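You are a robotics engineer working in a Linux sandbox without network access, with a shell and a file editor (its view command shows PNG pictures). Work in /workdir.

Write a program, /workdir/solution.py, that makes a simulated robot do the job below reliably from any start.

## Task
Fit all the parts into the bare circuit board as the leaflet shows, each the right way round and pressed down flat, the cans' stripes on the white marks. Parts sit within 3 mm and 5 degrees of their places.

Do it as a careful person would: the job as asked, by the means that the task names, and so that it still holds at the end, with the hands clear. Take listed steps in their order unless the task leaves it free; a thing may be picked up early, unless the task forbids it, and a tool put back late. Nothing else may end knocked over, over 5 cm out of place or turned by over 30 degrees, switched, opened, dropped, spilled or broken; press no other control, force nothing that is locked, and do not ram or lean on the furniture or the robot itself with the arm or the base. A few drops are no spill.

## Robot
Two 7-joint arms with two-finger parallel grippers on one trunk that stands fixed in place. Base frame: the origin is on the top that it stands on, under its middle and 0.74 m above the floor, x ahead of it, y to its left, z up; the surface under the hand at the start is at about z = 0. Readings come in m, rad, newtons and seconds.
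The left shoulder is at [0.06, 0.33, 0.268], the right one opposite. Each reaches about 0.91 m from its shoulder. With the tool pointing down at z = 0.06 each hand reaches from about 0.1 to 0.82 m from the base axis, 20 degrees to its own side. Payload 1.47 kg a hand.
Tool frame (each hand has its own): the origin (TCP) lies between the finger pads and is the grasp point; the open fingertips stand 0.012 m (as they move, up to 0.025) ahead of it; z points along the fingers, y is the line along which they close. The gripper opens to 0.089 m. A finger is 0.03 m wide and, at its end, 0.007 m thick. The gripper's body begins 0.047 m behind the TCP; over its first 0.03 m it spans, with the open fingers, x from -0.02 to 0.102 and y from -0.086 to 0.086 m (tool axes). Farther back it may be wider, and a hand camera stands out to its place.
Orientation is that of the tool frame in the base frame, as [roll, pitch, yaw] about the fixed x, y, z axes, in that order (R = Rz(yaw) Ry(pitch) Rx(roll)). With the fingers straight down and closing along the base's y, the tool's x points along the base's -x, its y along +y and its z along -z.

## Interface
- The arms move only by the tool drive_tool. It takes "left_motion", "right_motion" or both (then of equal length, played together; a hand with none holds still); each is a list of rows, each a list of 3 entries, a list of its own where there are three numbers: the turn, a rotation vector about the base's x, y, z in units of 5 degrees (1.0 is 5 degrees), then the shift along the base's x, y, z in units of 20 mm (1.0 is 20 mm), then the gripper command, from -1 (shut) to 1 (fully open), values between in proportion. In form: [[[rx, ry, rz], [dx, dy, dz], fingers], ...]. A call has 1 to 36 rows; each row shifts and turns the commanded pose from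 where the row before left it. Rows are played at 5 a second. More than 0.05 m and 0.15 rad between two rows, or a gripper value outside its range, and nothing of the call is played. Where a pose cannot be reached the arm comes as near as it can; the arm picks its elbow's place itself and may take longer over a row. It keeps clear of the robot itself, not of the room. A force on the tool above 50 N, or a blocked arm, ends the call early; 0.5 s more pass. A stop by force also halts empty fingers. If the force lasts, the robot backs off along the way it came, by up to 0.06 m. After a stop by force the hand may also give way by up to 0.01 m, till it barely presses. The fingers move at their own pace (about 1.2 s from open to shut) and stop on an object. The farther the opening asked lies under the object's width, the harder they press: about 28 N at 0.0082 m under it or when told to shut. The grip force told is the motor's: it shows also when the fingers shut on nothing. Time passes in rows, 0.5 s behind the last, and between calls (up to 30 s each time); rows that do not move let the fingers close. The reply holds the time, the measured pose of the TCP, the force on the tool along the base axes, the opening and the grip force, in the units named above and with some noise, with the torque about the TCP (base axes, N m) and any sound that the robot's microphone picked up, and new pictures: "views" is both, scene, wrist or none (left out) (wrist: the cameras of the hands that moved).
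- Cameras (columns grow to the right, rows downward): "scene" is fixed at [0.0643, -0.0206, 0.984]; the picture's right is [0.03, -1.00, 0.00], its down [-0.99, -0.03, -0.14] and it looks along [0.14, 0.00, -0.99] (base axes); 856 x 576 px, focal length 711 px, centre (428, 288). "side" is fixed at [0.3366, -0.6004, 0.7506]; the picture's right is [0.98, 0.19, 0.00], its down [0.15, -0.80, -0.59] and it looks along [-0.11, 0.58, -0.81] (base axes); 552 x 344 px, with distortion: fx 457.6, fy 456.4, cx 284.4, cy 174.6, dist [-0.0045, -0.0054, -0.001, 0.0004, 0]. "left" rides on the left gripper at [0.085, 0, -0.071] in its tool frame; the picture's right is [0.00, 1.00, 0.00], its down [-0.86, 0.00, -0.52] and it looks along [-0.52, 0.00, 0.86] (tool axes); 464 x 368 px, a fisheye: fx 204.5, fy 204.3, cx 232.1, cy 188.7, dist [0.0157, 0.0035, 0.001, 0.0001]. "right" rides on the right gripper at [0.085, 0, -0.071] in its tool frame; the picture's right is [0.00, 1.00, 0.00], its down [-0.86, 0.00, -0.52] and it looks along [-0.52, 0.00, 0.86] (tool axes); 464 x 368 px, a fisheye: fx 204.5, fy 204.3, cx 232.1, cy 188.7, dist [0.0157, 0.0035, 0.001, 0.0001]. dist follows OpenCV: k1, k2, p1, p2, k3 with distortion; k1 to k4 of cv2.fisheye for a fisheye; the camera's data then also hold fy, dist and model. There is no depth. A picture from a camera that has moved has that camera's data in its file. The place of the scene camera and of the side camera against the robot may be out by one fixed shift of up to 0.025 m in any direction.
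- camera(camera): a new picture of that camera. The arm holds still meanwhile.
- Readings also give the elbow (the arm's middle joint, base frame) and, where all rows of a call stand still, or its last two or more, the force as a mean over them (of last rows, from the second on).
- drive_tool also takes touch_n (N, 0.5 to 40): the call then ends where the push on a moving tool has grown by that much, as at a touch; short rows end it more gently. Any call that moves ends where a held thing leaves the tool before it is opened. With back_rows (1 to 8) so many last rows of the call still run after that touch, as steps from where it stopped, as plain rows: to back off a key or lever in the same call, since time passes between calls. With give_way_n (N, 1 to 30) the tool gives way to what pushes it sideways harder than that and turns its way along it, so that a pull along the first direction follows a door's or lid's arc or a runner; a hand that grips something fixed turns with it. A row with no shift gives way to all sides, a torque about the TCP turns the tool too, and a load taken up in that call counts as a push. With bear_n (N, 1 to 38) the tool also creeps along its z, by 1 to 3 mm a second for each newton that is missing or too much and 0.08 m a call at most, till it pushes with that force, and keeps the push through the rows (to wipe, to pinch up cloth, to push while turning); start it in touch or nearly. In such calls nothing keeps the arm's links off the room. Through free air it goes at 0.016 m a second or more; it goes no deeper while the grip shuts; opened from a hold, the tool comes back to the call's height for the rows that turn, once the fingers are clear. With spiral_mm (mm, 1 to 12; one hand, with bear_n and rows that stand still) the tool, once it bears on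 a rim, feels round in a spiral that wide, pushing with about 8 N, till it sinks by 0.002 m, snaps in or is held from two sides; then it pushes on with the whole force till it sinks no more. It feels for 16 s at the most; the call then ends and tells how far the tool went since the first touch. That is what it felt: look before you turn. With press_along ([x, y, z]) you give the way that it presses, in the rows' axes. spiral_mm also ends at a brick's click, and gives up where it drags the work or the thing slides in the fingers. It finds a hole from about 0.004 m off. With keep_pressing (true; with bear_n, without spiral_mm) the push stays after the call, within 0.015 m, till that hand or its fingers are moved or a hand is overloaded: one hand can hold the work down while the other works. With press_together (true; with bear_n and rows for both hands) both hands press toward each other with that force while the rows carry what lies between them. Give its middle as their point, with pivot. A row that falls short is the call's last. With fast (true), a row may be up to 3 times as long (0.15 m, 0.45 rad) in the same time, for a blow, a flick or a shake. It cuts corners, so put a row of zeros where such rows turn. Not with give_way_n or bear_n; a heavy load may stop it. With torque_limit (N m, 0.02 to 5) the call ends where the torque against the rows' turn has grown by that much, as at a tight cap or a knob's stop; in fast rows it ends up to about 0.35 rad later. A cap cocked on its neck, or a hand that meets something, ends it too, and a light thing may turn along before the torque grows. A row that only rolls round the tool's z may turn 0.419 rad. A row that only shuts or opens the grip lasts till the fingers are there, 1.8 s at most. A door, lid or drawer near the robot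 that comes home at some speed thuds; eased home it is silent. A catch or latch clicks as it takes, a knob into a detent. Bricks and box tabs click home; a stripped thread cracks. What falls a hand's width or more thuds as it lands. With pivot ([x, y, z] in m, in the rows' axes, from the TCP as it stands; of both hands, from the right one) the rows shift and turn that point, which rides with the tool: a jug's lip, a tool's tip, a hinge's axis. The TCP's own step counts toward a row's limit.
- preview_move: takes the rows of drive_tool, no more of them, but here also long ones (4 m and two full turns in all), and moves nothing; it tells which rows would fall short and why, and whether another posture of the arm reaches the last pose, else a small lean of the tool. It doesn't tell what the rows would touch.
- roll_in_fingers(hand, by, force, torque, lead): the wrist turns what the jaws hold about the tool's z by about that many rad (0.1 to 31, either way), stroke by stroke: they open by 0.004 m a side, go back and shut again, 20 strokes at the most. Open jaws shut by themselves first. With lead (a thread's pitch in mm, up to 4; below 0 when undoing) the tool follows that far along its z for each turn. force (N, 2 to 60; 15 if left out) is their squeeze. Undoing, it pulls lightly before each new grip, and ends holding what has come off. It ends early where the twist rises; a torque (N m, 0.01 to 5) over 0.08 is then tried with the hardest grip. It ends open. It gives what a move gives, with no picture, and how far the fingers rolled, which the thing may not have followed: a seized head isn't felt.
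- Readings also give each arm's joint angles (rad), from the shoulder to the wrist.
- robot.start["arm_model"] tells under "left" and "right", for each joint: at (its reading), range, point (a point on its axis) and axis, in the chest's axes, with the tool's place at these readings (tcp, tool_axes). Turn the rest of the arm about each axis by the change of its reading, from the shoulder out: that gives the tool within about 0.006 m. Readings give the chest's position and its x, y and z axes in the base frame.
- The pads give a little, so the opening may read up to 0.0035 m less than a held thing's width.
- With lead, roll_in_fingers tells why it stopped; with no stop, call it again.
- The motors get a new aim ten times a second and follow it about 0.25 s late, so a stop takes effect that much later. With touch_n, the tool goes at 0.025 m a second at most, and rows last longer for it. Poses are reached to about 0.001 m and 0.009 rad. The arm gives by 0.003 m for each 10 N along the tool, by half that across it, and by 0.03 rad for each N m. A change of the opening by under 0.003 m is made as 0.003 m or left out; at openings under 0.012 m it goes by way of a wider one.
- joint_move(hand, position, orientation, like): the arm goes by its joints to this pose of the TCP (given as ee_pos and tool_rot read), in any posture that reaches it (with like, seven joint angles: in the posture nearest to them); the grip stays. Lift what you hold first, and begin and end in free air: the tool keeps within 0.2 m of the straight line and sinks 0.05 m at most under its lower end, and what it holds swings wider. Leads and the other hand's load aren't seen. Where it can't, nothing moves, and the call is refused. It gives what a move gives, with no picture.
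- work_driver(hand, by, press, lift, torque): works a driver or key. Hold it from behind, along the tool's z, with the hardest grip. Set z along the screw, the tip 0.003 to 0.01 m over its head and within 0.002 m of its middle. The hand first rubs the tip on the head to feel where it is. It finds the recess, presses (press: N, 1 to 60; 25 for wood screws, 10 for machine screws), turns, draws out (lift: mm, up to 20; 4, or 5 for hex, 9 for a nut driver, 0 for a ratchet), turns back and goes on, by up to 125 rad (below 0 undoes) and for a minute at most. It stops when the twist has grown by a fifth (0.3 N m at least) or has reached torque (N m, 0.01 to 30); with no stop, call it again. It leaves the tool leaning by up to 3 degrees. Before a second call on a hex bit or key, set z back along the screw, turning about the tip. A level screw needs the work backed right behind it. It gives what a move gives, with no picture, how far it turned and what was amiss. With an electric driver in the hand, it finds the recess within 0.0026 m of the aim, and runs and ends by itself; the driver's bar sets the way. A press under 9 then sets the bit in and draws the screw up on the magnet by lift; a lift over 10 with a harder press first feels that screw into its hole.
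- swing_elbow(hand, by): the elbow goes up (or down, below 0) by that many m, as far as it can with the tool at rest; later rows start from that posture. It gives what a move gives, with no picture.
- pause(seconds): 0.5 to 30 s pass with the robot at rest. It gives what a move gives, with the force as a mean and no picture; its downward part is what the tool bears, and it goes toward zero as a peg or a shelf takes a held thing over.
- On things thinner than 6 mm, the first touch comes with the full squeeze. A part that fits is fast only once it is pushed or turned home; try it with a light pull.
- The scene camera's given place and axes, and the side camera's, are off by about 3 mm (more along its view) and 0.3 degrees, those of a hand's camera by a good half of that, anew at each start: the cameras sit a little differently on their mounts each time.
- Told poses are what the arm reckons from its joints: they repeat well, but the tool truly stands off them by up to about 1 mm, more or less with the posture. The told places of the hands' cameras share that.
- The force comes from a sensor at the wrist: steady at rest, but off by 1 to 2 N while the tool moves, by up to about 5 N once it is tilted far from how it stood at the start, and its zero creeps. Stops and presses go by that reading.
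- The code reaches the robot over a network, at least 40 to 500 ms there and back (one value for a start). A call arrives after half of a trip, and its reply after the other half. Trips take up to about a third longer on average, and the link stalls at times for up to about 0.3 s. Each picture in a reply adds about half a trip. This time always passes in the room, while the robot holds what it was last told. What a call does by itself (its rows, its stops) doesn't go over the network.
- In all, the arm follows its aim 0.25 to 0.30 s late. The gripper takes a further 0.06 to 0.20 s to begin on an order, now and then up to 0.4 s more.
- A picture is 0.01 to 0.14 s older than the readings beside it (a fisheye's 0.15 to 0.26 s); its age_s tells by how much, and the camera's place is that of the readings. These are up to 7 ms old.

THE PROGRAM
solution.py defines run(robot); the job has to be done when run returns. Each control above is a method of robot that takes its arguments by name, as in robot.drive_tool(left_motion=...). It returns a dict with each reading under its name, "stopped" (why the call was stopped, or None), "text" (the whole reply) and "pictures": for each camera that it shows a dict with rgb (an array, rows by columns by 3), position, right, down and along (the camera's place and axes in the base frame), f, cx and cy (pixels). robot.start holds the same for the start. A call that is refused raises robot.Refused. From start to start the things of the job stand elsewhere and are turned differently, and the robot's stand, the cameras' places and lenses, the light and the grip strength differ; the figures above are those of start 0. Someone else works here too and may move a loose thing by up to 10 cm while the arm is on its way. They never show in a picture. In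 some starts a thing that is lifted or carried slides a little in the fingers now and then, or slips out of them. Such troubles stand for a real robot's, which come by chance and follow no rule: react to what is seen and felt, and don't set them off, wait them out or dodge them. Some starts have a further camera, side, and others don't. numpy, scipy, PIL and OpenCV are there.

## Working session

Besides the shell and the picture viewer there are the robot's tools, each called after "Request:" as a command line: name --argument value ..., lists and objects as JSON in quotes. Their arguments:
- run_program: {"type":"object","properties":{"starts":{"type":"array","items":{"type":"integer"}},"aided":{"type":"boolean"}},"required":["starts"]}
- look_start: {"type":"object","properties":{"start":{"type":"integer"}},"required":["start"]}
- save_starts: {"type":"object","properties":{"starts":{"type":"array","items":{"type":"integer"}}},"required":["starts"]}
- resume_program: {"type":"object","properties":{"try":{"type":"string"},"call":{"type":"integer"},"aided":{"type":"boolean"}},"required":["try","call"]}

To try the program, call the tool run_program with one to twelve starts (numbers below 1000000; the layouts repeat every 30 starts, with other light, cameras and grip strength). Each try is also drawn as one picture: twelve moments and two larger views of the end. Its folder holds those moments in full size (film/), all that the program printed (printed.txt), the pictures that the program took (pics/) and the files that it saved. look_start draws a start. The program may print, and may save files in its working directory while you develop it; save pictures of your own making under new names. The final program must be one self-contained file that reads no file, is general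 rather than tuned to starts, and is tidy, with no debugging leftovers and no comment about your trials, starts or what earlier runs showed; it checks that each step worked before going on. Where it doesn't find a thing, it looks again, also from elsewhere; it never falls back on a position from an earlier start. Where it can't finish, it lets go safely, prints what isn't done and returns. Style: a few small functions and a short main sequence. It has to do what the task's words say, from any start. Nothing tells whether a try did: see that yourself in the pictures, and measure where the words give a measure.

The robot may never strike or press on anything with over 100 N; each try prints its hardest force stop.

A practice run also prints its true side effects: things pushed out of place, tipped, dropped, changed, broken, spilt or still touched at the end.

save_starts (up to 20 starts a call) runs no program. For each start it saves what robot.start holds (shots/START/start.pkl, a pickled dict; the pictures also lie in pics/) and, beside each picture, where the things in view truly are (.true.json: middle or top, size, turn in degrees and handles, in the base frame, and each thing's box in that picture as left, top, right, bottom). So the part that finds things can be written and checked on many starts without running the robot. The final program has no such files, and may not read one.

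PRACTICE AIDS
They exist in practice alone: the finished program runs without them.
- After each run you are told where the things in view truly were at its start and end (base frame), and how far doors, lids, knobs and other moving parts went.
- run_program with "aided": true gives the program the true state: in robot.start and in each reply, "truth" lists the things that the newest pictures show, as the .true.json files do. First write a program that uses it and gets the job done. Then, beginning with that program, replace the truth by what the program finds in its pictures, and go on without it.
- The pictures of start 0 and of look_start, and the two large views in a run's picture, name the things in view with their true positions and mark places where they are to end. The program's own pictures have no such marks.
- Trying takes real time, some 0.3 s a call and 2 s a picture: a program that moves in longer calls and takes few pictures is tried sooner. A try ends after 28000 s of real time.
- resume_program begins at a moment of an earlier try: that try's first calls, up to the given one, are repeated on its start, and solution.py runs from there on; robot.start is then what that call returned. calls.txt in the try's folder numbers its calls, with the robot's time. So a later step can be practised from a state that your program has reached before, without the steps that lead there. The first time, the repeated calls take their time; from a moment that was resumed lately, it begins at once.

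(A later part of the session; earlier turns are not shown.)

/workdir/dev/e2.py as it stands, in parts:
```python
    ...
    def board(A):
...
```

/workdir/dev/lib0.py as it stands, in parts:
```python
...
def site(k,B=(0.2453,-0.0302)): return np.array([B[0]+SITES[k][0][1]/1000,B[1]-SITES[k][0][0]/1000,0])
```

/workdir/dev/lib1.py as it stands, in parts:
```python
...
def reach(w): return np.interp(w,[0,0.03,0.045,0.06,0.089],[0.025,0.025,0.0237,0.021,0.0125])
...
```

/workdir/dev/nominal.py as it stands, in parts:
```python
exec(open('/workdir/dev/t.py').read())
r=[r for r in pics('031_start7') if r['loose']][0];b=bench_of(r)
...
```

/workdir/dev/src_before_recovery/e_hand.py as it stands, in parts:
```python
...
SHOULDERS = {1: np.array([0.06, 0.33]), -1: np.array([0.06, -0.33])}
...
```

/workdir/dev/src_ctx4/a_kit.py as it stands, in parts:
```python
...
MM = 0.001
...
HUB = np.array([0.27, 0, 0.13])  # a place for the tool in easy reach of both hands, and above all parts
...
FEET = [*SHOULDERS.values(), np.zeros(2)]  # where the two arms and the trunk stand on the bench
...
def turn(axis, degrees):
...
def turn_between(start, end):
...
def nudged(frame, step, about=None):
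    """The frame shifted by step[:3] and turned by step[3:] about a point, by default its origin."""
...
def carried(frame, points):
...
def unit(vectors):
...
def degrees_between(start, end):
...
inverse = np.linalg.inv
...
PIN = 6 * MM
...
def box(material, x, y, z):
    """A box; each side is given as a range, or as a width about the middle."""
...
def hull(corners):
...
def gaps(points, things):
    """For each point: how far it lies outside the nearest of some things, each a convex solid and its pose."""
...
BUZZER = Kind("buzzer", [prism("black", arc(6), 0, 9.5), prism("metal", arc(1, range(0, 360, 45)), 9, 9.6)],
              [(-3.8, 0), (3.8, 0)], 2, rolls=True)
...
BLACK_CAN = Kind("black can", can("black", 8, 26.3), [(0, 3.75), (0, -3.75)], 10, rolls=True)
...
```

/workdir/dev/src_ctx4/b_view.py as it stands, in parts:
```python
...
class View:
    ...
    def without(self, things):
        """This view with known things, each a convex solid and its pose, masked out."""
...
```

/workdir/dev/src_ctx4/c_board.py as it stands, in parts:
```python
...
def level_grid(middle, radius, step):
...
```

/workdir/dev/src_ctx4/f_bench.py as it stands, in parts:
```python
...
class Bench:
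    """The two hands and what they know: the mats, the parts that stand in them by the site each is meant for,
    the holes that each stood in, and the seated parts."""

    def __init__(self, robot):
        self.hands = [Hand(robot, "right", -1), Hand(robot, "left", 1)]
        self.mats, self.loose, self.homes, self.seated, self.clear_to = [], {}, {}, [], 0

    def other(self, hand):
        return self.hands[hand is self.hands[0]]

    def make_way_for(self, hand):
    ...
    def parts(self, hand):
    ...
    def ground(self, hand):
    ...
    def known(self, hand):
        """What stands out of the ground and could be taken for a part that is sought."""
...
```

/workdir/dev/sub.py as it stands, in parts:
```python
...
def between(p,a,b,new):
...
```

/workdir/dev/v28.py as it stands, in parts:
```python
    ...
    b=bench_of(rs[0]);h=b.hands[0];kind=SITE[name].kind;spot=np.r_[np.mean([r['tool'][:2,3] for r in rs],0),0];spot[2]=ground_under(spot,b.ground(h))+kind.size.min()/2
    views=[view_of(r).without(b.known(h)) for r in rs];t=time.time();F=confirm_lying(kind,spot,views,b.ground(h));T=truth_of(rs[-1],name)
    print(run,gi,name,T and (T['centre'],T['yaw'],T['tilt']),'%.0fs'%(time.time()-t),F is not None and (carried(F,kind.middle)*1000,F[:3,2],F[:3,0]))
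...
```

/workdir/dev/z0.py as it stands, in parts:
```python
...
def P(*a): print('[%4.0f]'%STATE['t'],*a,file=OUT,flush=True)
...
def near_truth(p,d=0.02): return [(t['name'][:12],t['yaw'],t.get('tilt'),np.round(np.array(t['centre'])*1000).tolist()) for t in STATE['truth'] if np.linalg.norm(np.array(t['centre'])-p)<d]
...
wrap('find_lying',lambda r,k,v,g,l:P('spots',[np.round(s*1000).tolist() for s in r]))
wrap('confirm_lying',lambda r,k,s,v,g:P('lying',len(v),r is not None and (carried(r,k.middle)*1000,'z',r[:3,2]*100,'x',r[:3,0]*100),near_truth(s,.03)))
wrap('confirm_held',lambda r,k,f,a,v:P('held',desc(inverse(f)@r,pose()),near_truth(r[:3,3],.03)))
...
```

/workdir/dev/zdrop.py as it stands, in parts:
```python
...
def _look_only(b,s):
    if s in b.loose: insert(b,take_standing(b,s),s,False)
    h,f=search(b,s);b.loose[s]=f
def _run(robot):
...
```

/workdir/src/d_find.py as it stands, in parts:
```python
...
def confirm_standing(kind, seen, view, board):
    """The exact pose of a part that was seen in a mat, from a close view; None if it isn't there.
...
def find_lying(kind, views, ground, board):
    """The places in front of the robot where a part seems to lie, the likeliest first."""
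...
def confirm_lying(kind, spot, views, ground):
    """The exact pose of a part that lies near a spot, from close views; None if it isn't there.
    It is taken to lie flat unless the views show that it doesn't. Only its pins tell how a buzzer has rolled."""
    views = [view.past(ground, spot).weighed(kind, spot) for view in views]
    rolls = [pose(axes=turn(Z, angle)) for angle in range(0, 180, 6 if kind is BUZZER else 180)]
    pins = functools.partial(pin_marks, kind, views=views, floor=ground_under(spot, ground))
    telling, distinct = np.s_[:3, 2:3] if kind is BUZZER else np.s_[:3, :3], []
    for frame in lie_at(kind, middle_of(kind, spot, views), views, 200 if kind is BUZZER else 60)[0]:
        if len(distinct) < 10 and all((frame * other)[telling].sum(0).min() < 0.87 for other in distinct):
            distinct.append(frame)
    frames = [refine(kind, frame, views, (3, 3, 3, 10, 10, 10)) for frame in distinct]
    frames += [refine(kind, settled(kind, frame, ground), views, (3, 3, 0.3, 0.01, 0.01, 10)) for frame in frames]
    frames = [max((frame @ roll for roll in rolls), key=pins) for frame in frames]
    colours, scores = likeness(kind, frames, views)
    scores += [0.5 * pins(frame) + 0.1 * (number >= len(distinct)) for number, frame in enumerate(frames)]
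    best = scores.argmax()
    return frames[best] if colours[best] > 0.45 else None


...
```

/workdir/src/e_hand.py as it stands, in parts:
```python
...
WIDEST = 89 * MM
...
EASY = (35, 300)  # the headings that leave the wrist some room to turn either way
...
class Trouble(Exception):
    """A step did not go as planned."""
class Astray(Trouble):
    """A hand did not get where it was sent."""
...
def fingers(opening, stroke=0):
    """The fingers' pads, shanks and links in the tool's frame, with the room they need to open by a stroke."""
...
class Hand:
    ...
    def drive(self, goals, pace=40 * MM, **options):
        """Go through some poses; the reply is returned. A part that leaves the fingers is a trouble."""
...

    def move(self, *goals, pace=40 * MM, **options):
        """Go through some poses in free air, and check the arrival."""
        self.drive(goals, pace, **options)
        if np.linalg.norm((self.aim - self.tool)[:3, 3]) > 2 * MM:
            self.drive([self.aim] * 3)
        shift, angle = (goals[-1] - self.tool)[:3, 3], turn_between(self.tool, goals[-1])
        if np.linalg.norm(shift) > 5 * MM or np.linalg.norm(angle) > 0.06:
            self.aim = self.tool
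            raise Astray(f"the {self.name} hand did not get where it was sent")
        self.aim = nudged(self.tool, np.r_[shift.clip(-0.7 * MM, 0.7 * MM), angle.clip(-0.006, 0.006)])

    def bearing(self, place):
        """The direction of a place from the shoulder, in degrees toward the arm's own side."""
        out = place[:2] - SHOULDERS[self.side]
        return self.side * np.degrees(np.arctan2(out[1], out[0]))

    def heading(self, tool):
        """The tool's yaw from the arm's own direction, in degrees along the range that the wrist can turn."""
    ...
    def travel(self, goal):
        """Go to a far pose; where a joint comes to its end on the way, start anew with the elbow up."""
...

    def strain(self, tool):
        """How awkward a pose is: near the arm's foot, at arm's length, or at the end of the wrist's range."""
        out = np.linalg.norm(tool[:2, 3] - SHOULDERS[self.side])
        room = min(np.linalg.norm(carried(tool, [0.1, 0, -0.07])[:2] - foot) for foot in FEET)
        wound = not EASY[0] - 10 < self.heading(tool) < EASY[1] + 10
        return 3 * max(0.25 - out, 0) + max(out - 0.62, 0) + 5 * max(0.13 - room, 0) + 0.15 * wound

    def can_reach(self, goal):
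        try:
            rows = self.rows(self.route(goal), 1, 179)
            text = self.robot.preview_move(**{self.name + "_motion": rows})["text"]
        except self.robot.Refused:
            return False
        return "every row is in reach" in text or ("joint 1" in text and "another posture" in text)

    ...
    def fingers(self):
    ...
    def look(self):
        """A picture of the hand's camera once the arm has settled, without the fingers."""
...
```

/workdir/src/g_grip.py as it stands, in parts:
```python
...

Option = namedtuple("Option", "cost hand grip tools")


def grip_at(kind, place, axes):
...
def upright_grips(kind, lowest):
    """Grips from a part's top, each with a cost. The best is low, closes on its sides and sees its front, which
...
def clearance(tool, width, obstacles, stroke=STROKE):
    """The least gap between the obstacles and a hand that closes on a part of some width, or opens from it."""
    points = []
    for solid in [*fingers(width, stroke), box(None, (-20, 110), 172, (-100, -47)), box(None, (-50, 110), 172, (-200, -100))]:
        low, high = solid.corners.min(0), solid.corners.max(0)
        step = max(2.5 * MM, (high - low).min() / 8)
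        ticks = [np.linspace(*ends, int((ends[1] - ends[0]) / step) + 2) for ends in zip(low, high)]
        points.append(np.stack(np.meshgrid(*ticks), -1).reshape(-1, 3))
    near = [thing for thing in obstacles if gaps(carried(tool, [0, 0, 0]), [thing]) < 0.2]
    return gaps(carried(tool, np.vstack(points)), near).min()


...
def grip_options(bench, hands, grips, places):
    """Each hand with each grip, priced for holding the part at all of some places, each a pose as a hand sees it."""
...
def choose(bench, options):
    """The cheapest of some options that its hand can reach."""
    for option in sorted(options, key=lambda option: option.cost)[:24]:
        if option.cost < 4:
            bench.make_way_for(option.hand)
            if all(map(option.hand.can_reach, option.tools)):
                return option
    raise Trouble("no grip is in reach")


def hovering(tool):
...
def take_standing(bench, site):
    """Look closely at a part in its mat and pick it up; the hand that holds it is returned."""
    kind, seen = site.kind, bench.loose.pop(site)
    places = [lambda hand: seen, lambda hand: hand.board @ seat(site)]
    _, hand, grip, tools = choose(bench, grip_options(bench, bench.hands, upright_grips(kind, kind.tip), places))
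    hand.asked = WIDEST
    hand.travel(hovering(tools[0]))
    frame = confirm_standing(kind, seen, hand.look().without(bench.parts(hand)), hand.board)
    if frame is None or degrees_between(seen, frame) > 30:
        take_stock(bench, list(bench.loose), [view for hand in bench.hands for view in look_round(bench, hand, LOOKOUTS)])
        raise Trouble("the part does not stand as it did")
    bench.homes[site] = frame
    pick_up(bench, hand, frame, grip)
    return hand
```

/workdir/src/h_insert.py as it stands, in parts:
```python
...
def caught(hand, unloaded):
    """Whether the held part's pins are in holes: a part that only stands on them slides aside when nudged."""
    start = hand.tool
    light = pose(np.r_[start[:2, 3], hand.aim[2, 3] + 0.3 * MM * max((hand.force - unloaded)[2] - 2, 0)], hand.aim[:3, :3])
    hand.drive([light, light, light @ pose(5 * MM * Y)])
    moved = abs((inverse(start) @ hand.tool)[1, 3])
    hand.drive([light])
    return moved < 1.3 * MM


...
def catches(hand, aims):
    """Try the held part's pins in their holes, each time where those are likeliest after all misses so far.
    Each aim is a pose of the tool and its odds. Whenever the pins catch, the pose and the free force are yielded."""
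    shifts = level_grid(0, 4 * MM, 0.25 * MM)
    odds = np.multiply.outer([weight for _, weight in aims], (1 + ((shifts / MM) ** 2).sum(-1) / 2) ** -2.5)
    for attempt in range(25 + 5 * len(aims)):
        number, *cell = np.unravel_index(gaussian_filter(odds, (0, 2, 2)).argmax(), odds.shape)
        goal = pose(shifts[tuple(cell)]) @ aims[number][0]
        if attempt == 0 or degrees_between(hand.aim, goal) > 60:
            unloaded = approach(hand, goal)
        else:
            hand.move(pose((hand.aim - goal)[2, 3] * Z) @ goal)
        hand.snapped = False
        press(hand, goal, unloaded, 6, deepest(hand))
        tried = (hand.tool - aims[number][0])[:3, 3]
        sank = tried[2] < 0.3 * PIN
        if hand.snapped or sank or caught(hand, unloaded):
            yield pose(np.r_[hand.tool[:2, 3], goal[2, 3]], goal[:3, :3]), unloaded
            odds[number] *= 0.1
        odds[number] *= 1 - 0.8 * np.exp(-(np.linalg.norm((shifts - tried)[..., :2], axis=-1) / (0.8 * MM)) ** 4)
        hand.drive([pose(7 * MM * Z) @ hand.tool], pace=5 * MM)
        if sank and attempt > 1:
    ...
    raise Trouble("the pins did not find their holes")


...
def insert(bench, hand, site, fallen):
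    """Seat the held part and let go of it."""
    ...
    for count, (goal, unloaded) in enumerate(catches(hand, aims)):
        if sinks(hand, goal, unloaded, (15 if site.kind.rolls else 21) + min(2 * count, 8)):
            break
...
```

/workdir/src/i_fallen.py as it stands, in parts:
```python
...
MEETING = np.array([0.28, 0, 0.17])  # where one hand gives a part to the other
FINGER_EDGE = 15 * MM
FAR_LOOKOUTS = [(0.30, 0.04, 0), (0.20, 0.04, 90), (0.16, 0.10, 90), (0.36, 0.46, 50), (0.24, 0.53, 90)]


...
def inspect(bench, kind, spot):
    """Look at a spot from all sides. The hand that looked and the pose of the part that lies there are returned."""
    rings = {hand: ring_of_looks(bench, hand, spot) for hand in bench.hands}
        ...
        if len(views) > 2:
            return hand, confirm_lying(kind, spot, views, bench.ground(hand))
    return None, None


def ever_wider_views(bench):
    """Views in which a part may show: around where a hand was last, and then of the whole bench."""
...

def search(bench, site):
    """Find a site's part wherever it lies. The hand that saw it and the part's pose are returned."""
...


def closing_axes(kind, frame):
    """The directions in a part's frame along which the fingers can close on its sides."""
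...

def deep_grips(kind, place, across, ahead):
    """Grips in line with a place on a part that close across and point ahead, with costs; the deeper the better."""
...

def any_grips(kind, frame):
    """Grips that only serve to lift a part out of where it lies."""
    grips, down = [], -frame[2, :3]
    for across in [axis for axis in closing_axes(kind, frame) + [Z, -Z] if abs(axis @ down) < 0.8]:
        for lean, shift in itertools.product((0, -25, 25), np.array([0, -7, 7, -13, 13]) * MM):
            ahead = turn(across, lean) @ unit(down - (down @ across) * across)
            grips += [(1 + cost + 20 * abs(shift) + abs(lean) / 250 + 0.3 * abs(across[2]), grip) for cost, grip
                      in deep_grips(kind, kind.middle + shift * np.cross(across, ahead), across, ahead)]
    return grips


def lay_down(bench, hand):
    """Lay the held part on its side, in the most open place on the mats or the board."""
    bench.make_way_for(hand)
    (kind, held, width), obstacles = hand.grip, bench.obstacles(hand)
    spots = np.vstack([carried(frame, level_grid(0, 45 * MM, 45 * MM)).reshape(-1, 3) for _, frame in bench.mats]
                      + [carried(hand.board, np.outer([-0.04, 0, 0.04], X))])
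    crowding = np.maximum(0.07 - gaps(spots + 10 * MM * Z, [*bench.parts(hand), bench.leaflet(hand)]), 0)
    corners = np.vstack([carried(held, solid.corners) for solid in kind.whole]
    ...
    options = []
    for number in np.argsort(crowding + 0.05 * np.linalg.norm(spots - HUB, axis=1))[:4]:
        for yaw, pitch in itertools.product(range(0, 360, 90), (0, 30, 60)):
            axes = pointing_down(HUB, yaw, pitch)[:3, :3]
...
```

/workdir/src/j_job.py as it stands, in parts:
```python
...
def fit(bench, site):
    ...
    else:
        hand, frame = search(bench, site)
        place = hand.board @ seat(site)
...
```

View /workdir/v/a.png

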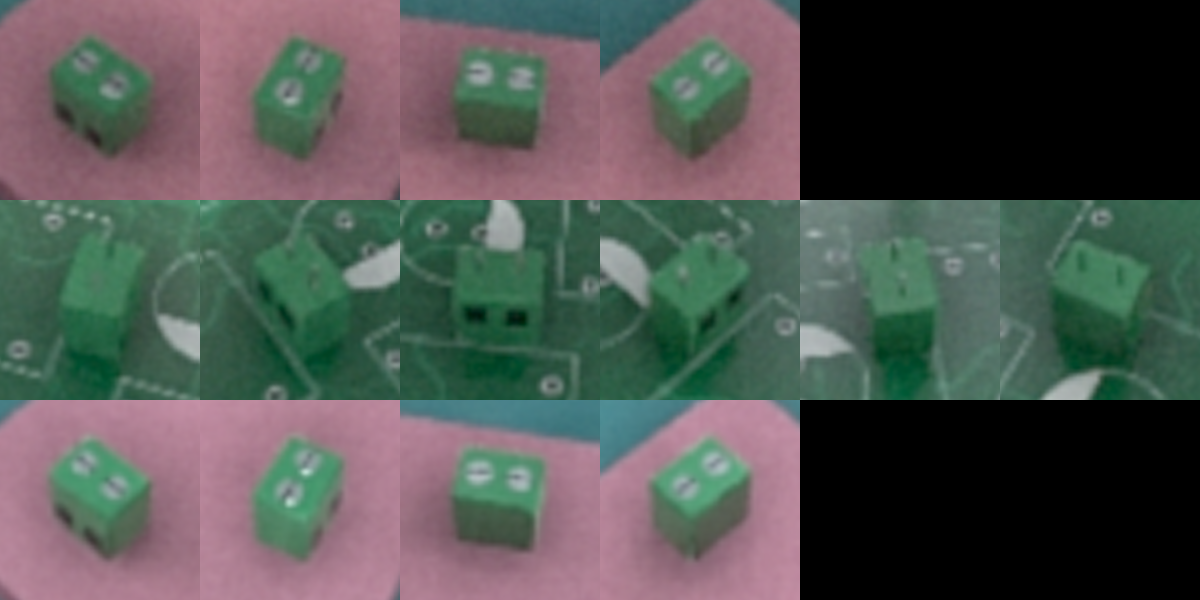

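```bash
cd /workdir && export OMP_NUM_THREADS=1 OPENBLAS_NUM_THREADS=1 && cat > /tmp/ed3.py <<'E'
import sys
sys.path.insert(0,'/workdir/dev'); from sub import *
between('e_hand.py','    def move(self','    def bearing','''    def move(self, *goals, pace=40 * MM, **options):
        """Go through some poses in free air, and check the arrival."""
        self.drive(goals, pace, **options)
        if np.linalg.norm((self.aim - self.tool)[:3, 3]) > 2 * MM:
            self.drive([self.aim] * 3)
        give = (0.7 + 0.4 * max(np.linalg.norm(self.force) - 3, 0)) * MM  # by how much the aim can differ from the tool
        shift, angle = (self.aim - self.tool)[:3, 3], turn_between(self.tool, self.aim)
        self.aim = nudged(self.tool, np.r_[shift.clip(-give, give), angle.clip(-0.006, 0.006)])
        if np.linalg.norm((goals[-1] - self.tool)[:3, 3]) > 5 * MM or degrees_between(self.tool, goals[-1]) > 3.5:
            raise Astray(f"the {self.name} hand did not get where it was sent")

''')
between('e_hand.py','    def strain(self','    def can_reach','''    def strain(self, tool):
        """How awkward a pose is: with the arm folded or stretched, the gripper near a foot, or the wrist wound up."""
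        out, wrist = np.linalg.norm(carried(tool, [0 * Z, -0.3 * Z])[:, :2] - SHOULDERS[self.side], axis=1)
        folded = 3 * max(0.25 - out, 0) + 15 * np.linalg.norm(tool[:2, 2]) * max(0.3 - wrist, 0)
        outline = carried(tool, [(0.1, 0, -0.07), (0, 0.086, -0.07), (0, -0.086, -0.07)])[:, :2]
        crowded = max(np.max([0.13, 0.1, 0.1] - np.linalg.norm(outline - foot, axis=1)) for foot in FEET)
        wound = not EASY[0] - 10 < self.heading(tool) < EASY[1] + 10
        return folded + max(out - 0.62, 0) + 20 * max(crowded, 0) + 0.15 * wound

''')
sub('d_find.py',
('''    """The exact pose of a part that lies near a spot, from close views; None if it isn't there.
''','''    """The exact pose of a part that lies near a spot, from close views, and how well its colours show there.
'''),
('''    scores += [0.5 * pins(frame) + 0.1 * (number >= len(distinct)) for number, frame in enumerate(frames)]
    best = scores.argmax()
    return frames[best] if colours[best] > 0.45 else None
''','''    scores += [0.3 * np.tanh(2 * pins(frame)) + 0.1 * (number >= len(distinct)) for number, frame in enumerate(frames)]
    return frames[scores.argmax()], colours[scores.argmax()]
'''))
sub('f_bench.py',
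('''    the holes that each stood in, and the seated parts."""''','''    the holes that each stood in, the seated parts, and where the hands have gone for a grip."""'''),
('''        self.mats, self.loose, self.homes, self.seated, self.clear_to = [], {}, {}, [], 0
''','''        self.mats, self.loose, self.homes, self.seated, self.tried, self.clear_to = [], {}, {}, [], [], 0
'''))
sub('g_grip.py',
('''Option = namedtuple("Option", "cost hand grip tools")
''','''Option = namedtuple("Option", "cost hand grip tools")
WRIST = [box(None, (-20, 110), 172, (-100, -47)), box(None, (-50, 110), 172, (-200, -100)), box(None, 200, 200, (-370, -200))]
'''),
('''[*fingers(width, stroke), box(None, (-20, 110), 172, (-100, -47)), box(None, (-50, 110), 172, (-200, -100))]''','''fingers(width, stroke) + WRIST'''),
('''gaps(carried(tool, [0, 0, 0]), [thing]) < 0.2]''','''gaps(carried(tool, [0 * Z, -0.2 * Z]), [thing]).min() < 0.15]'''),
('''    """The cheapest of some options that its hand can reach."""
    for option in sorted(options, key=lambda option: option.cost)[:24]:
        if option.cost < 4:
            bench.make_way_for(option.hand)
            if all(map(option.hand.can_reach, option.tools)):
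                return option
''','''    """The cheapest of some options that its hand can reach; one like those tried before costs more."""
    def price(option):
        tool = option.tools[0]
        return option.cost + 0.25 * sum(np.linalg.norm((tool - old)[:3, 3]) < 5 * MM and degrees_between(tool, old) < 15
                                        for old in bench.tried)

    for option in sorted(options, key=price)[:24]:
        if option.cost < 4:
            bench.make_way_for(option.hand)
            if all(map(option.hand.can_reach, option.tools)):
                bench.tried.append(option.tools[0])
                return option
'''),
('''    _, hand, grip, tools = choose(bench, grip_options(bench, bench.hands, upright_grips(kind, kind.tip), places))
    hand.asked = WIDEST
    hand.travel(hovering(tools[0]))
    frame = confirm_standing(kind, seen, hand.look().without(bench.parts(hand)), hand.board)
''','''    options = grip_options(bench, bench.hands, upright_grips(kind, kind.tip), places)
    bench.loose[site] = seen
    _, hand, grip, tools = choose(bench, options)
    hand.asked = WIDEST
    hand.travel(hovering(tools[0]))
    del bench.loose[site]
    frame = confirm_standing(kind, seen, hand.look().without(bench.parts(hand)), hand.board)
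'''))
sub('h_insert.py',
('''    moved = abs((inverse(start) @ hand.tool)[1, 3])
    hand.drive([light])
    return moved < 1.3 * MM
''','''    moved, resistance = (inverse(start) @ hand.tool)[1, 3], (unloaded - hand.force) @ start[:3, 1]
    hand.drive([light])
    return resistance > 0.5 + 1.3 * moved / MM
'''),
('''        sank = tried[2] < 0.3 * PIN
''','''        away, sank = np.linalg.norm((shifts - tried)[..., :2], axis=-1) / MM, tried[2] < 0.3 * PIN
'''),
('''            odds[number] *= 0.1
        odds[number] *= 1 - 0.8 * np.exp(-(np.linalg.norm((shifts - tried)[..., :2], axis=-1) / (0.8 * MM)) ** 4)
''','''            odds[number] *= 0.05 + 0.5 * np.exp(-(away / 1.8) ** 2)
        odds[number] *= 1 - 0.8 * np.exp(-(away / 0.8) ** 4)
'''),
('(15 if site.kind.rolls else 21)','(15 if site.kind in (BUZZER, BLACK_CAN) else 21)'))
sub('i_fallen.py',
('''    """Look at a spot from all sides. The hand that looked and the pose of the part that lies there are returned."""''',
 '''    """Look at a spot from all sides for a part that lies there."""'''),
('''            return hand, confirm_lying(kind, spot, views, bench.ground(hand))
    return None, None
''','''            return Sighting(spot, hand, *confirm_lying(kind, spot, views, bench.ground(hand)))
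    return Sighting(spot, None, None, 0)
'''),
('''FINGER_EDGE = 15 * MM
''','''FINGER_EDGE = 15 * MM
Sighting = namedtuple("Sighting", "spot hand frame clearness")
'''))
between('i_fallen.py','def search(','def closing_axes','''def sightings(bench, kind):
    """What shows at the likeliest spots for a part, one after the other."""
    any_hand, tried = bench.hands[0], []
    for views in ever_wider_views(bench):
        views = [view.without(bench.known(any_hand)) for view in views]
        spots = [spot for spot in find_lying(kind, views, bench.ground(any_hand), any_hand.board)
                 if all(np.linalg.norm((spot - old)[:2]) > 15 * MM for old in tried)]
        for spot in spots[:3]:
            tried.append(spot)
            yield inspect(bench, kind, spot)


def search(bench, kind):
    """Find a part wherever it lies; on a ground of its own colour it shows faintly, which has to do if nothing
    better turns up. The hand that saw it and the part's pose are returned."""
    best = Sighting(None, None, 0.2)
    for sighting in sightings(bench, kind):
        best = max(best, sighting, key=lambda sighting: sighting.clearness)
        if best.clearness > 0.45:
            break
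    if best.frame is None:
        raise Trouble("the part was not found")
    bench.clear_to = max(bench.clear_to, carried(best.frame, kind.hull.corners)[:, 0].max() + 5 * MM)
    return best.hand, best.frame


''')
sub('i_fallen.py',('"spot hand frame clearness"','"hand frame clearness"'),('Sighting(spot, hand,','Sighting(hand,'),('Sighting(spot, None, None, 0)','Sighting(None, None, 0)'))
between('i_fallen.py','def any_grips(','def lay_down','''def any_grips(kind, frame):
    """Grips that only serve to lift a part out of where it lies: on its sides, or, as in a gap on the bench,
    square to the robot however the part is turned. A leaning grip helps to lay an upright part on its side."""
    grips, down = [], -frame[2, :3]
    own = [(0.3 * abs(axis[2]), axis, lean) for axis in closing_axes(kind, frame) + [Z, -Z] for lean in (0, -25, 25)]
    square = [(0.5, side * axis, 0) for axis in frame[:2, :3] for side in (1, -1)]
    for (extra, across, lean), shift in itertools.product(own + square, np.arange(-12, 13, 3) * MM):
        if abs(across @ down) < 0.8:
            ahead = turn(across, lean) @ unit(down - (down @ across) * across)
            grips += [(1 + extra + cost + 20 * abs(shift) + abs(lean) / 250 + 2 * max(abs(ahead[2]) - 0.9, 0), grip)
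                      for cost, grip in deep_grips(kind, kind.middle + shift * np.cross(across, ahead), across, ahead)]
    return grips


''')
sub('i_fallen.py',
('''    """Lay the held part on its side, in the most open place on the mats or the board."""''','''    """Lay the held part on its side, in the most open place on the mats or, unless it is green, the board."""'''),
('''    spots = np.vstack([carried(frame, level_grid(0, 45 * MM, 45 * MM)).reshape(-1, 3) for _, frame in bench.mats]
                      + [carried(hand.board, np.outer([-0.04, 0, 0.04], X))])
''','''    spots = np.vstack([carried(frame, level_grid(0, 60 * MM, 30 * MM)).reshape(-1, 3) for _, frame in bench.mats]
                      + [carried(hand.board, np.outer([-0.04, 0, 0.04], X))] * ("green" not in kind.materials))
'''),
('''np.linalg.norm(spots - HUB, axis=1))[:4]:''','''np.linalg.norm(spots - HUB, axis=1))[:10]:'''),
('(0, 30, 60))','(0, 20, 40, 60))'))
sub('j_job.py',('search(bench, site)','search(bench, site.kind)'))
sub('/workdir/dev/z0.py',
("P('lying',len(v),r is not None and (carried(r,k.middle)*1000,'z',r[:3,2]*100,'x',r[:3,0]*100),near_truth(s,.03))","P('lying',len(v),'%.2f'%r[1],(carried(r[0],k.middle)*1000,'z',r[0][:3,2]*100,'x',r[0][:3,0]*100),near_truth(s,.03))"))
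sub('/workdir/dev/zdrop.py',('search(b,s)','search(b,s.kind)'))
sub('/workdir/dev/v28.py',('F=confirm_lying(kind,spot,views,b.ground(h));','F,C=confirm_lying(kind,spot,views,b.ground(h));F=F if C>.2 else None;'))
E
python3 /tmp/ed3.py && python3 dev/nominal.py | cut -c1-150
```

```text
K1 0.14 l h256/252 w19 tip7.0 cl7.0/1.0 | 0.23 l h166/162 w15 tip3.0 cl3.0/0.0 | 0.24 l h166/162 w15 tip7.0 cl7.0/1.0
BZ 0.25 r h74/64 w12 tip2.0 cl2.0/2.0 | 0.25 l h50/65 w12 tip2.0 cl2.0/2.0 | 0.30 r h254/244 w12 tip2.0 cl2.0/2.0
T2 0.08 r h256/247 w19 tip4.0 cl4.0/0.9 | 0.09 r h256/247 w19 tip6.0 cl6.0/1.3 | 0.12 r h256/247 w19 tip8.0 cl8.0/1.3
J1 0.58 r h257/249 w16 tip6.0 cl6.0/-0.8 | 0.61 r h257/249 w16 tip8.0 cl8.0/-0.8 | 0.87 r h167/159 w12 tip8.0 cl8.0/2.0
C5 0.06 l h257/248 w25 tip5.0 cl5.0/1.8 | 0.09 l h257/248 w25 tip7.0 cl7.0/1.8 | 0.12 l h257/248 w25 tip9.0 cl9.0/1.8
C6 0.28 l h258/251 w25 tip9.0 cl9.0/-0.0 | 0.54 r h173/241 w25 tip9.0 cl9.0/-0.0 | 0.83 l h258/251 w25 tip5.0 cl5.0/-1.2
F1 0.00 r h70/60 w19 tip3.5 cl3.5/3.5 | 0.03 r h70/60 w19 tip5.5 cl5.5/5.5 | 0.05 r h250/240 w19 tip3.5 cl3.5/3.5
F2 0.08 r h252/243 w19 tip3.5 cl3.5/3.5 | 0.11 r h252/243 w19 tip5.5 cl5.5/5.5 | 0.18 r h162/153 w6 tip3.5 cl3.5/3.5
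C1 0.13 r h68/57 w16 tip14.0 cl14.0/0.0 | 0.13 l h40/54 w16 tip14.0 cl14.0/0.0 | 0.43 r h248/237 w16 tip14.0 cl14.0/0.0
C2 0.14 r h65/60 w16 tip14.0 cl14.0/-0.0 | 0.29 l h22/57 w16 tip14.0 cl14.0/-0.0 | 0.44 r h245/240 w16 tip14.0 cl8.4/-0.0
C3 0.05 r h67/63 w16 tip10.0 cl10.0/2.8 | 0.08 r h67/63 w16 tip12.0 cl12.0/3.5 | 0.11 r h67/63 w16 tip14.0 cl14.0/3.5
U1 0.11 l h250/249 w40 tip16.0 cl16.0/0.3 | 0.14 l h250/249 w40 tip20.0 cl20.0/1.0 | 0.14 l h250/249 w40 tip18.0 cl18.0/0.3
Q1 0.00 r h110/143 w12 tip22.0 cl22.0/22.0 | 0.00 l h155/147 w12 tip22.0 cl22.0/22.0 | 0.03 r h110/143 w12 tip24.0 cl24.0/24.0
Q2 0.00 r h88/136 w12 tip22.0 cl22.0/18.0 | 0.03 r h88/136 w12 tip24.0 cl24.0/18.0 | 0.06 r h88/136 w12 tip26.0 cl25.7/20.0
C4 0.39 l h254/244 w25 tip22.0 cl20.9/9.4 | 0.42 l h254/244 w25 tip24.0 cl20.9/9.4 | 0.45 l h254/244 w25 tip26.0 cl21.0/9.4
L1 0.08 l h252/247 w14 tip15.0 cl15.0/3.2 | 0.11 l h252/247 w14 tip17.0 cl17.0/3.2 | 0.14 l h252/247 w14 tip19.0 cl19.0/3.2
T1 0.01 r h62/58 w42 tip18.0 cl18.0/1.3 | 0.01 l h33/62 w42 tip18.0 cl18.0/1.3 | 0.04 r h62/58 w42 tip20.0 cl20.0/1.3
```

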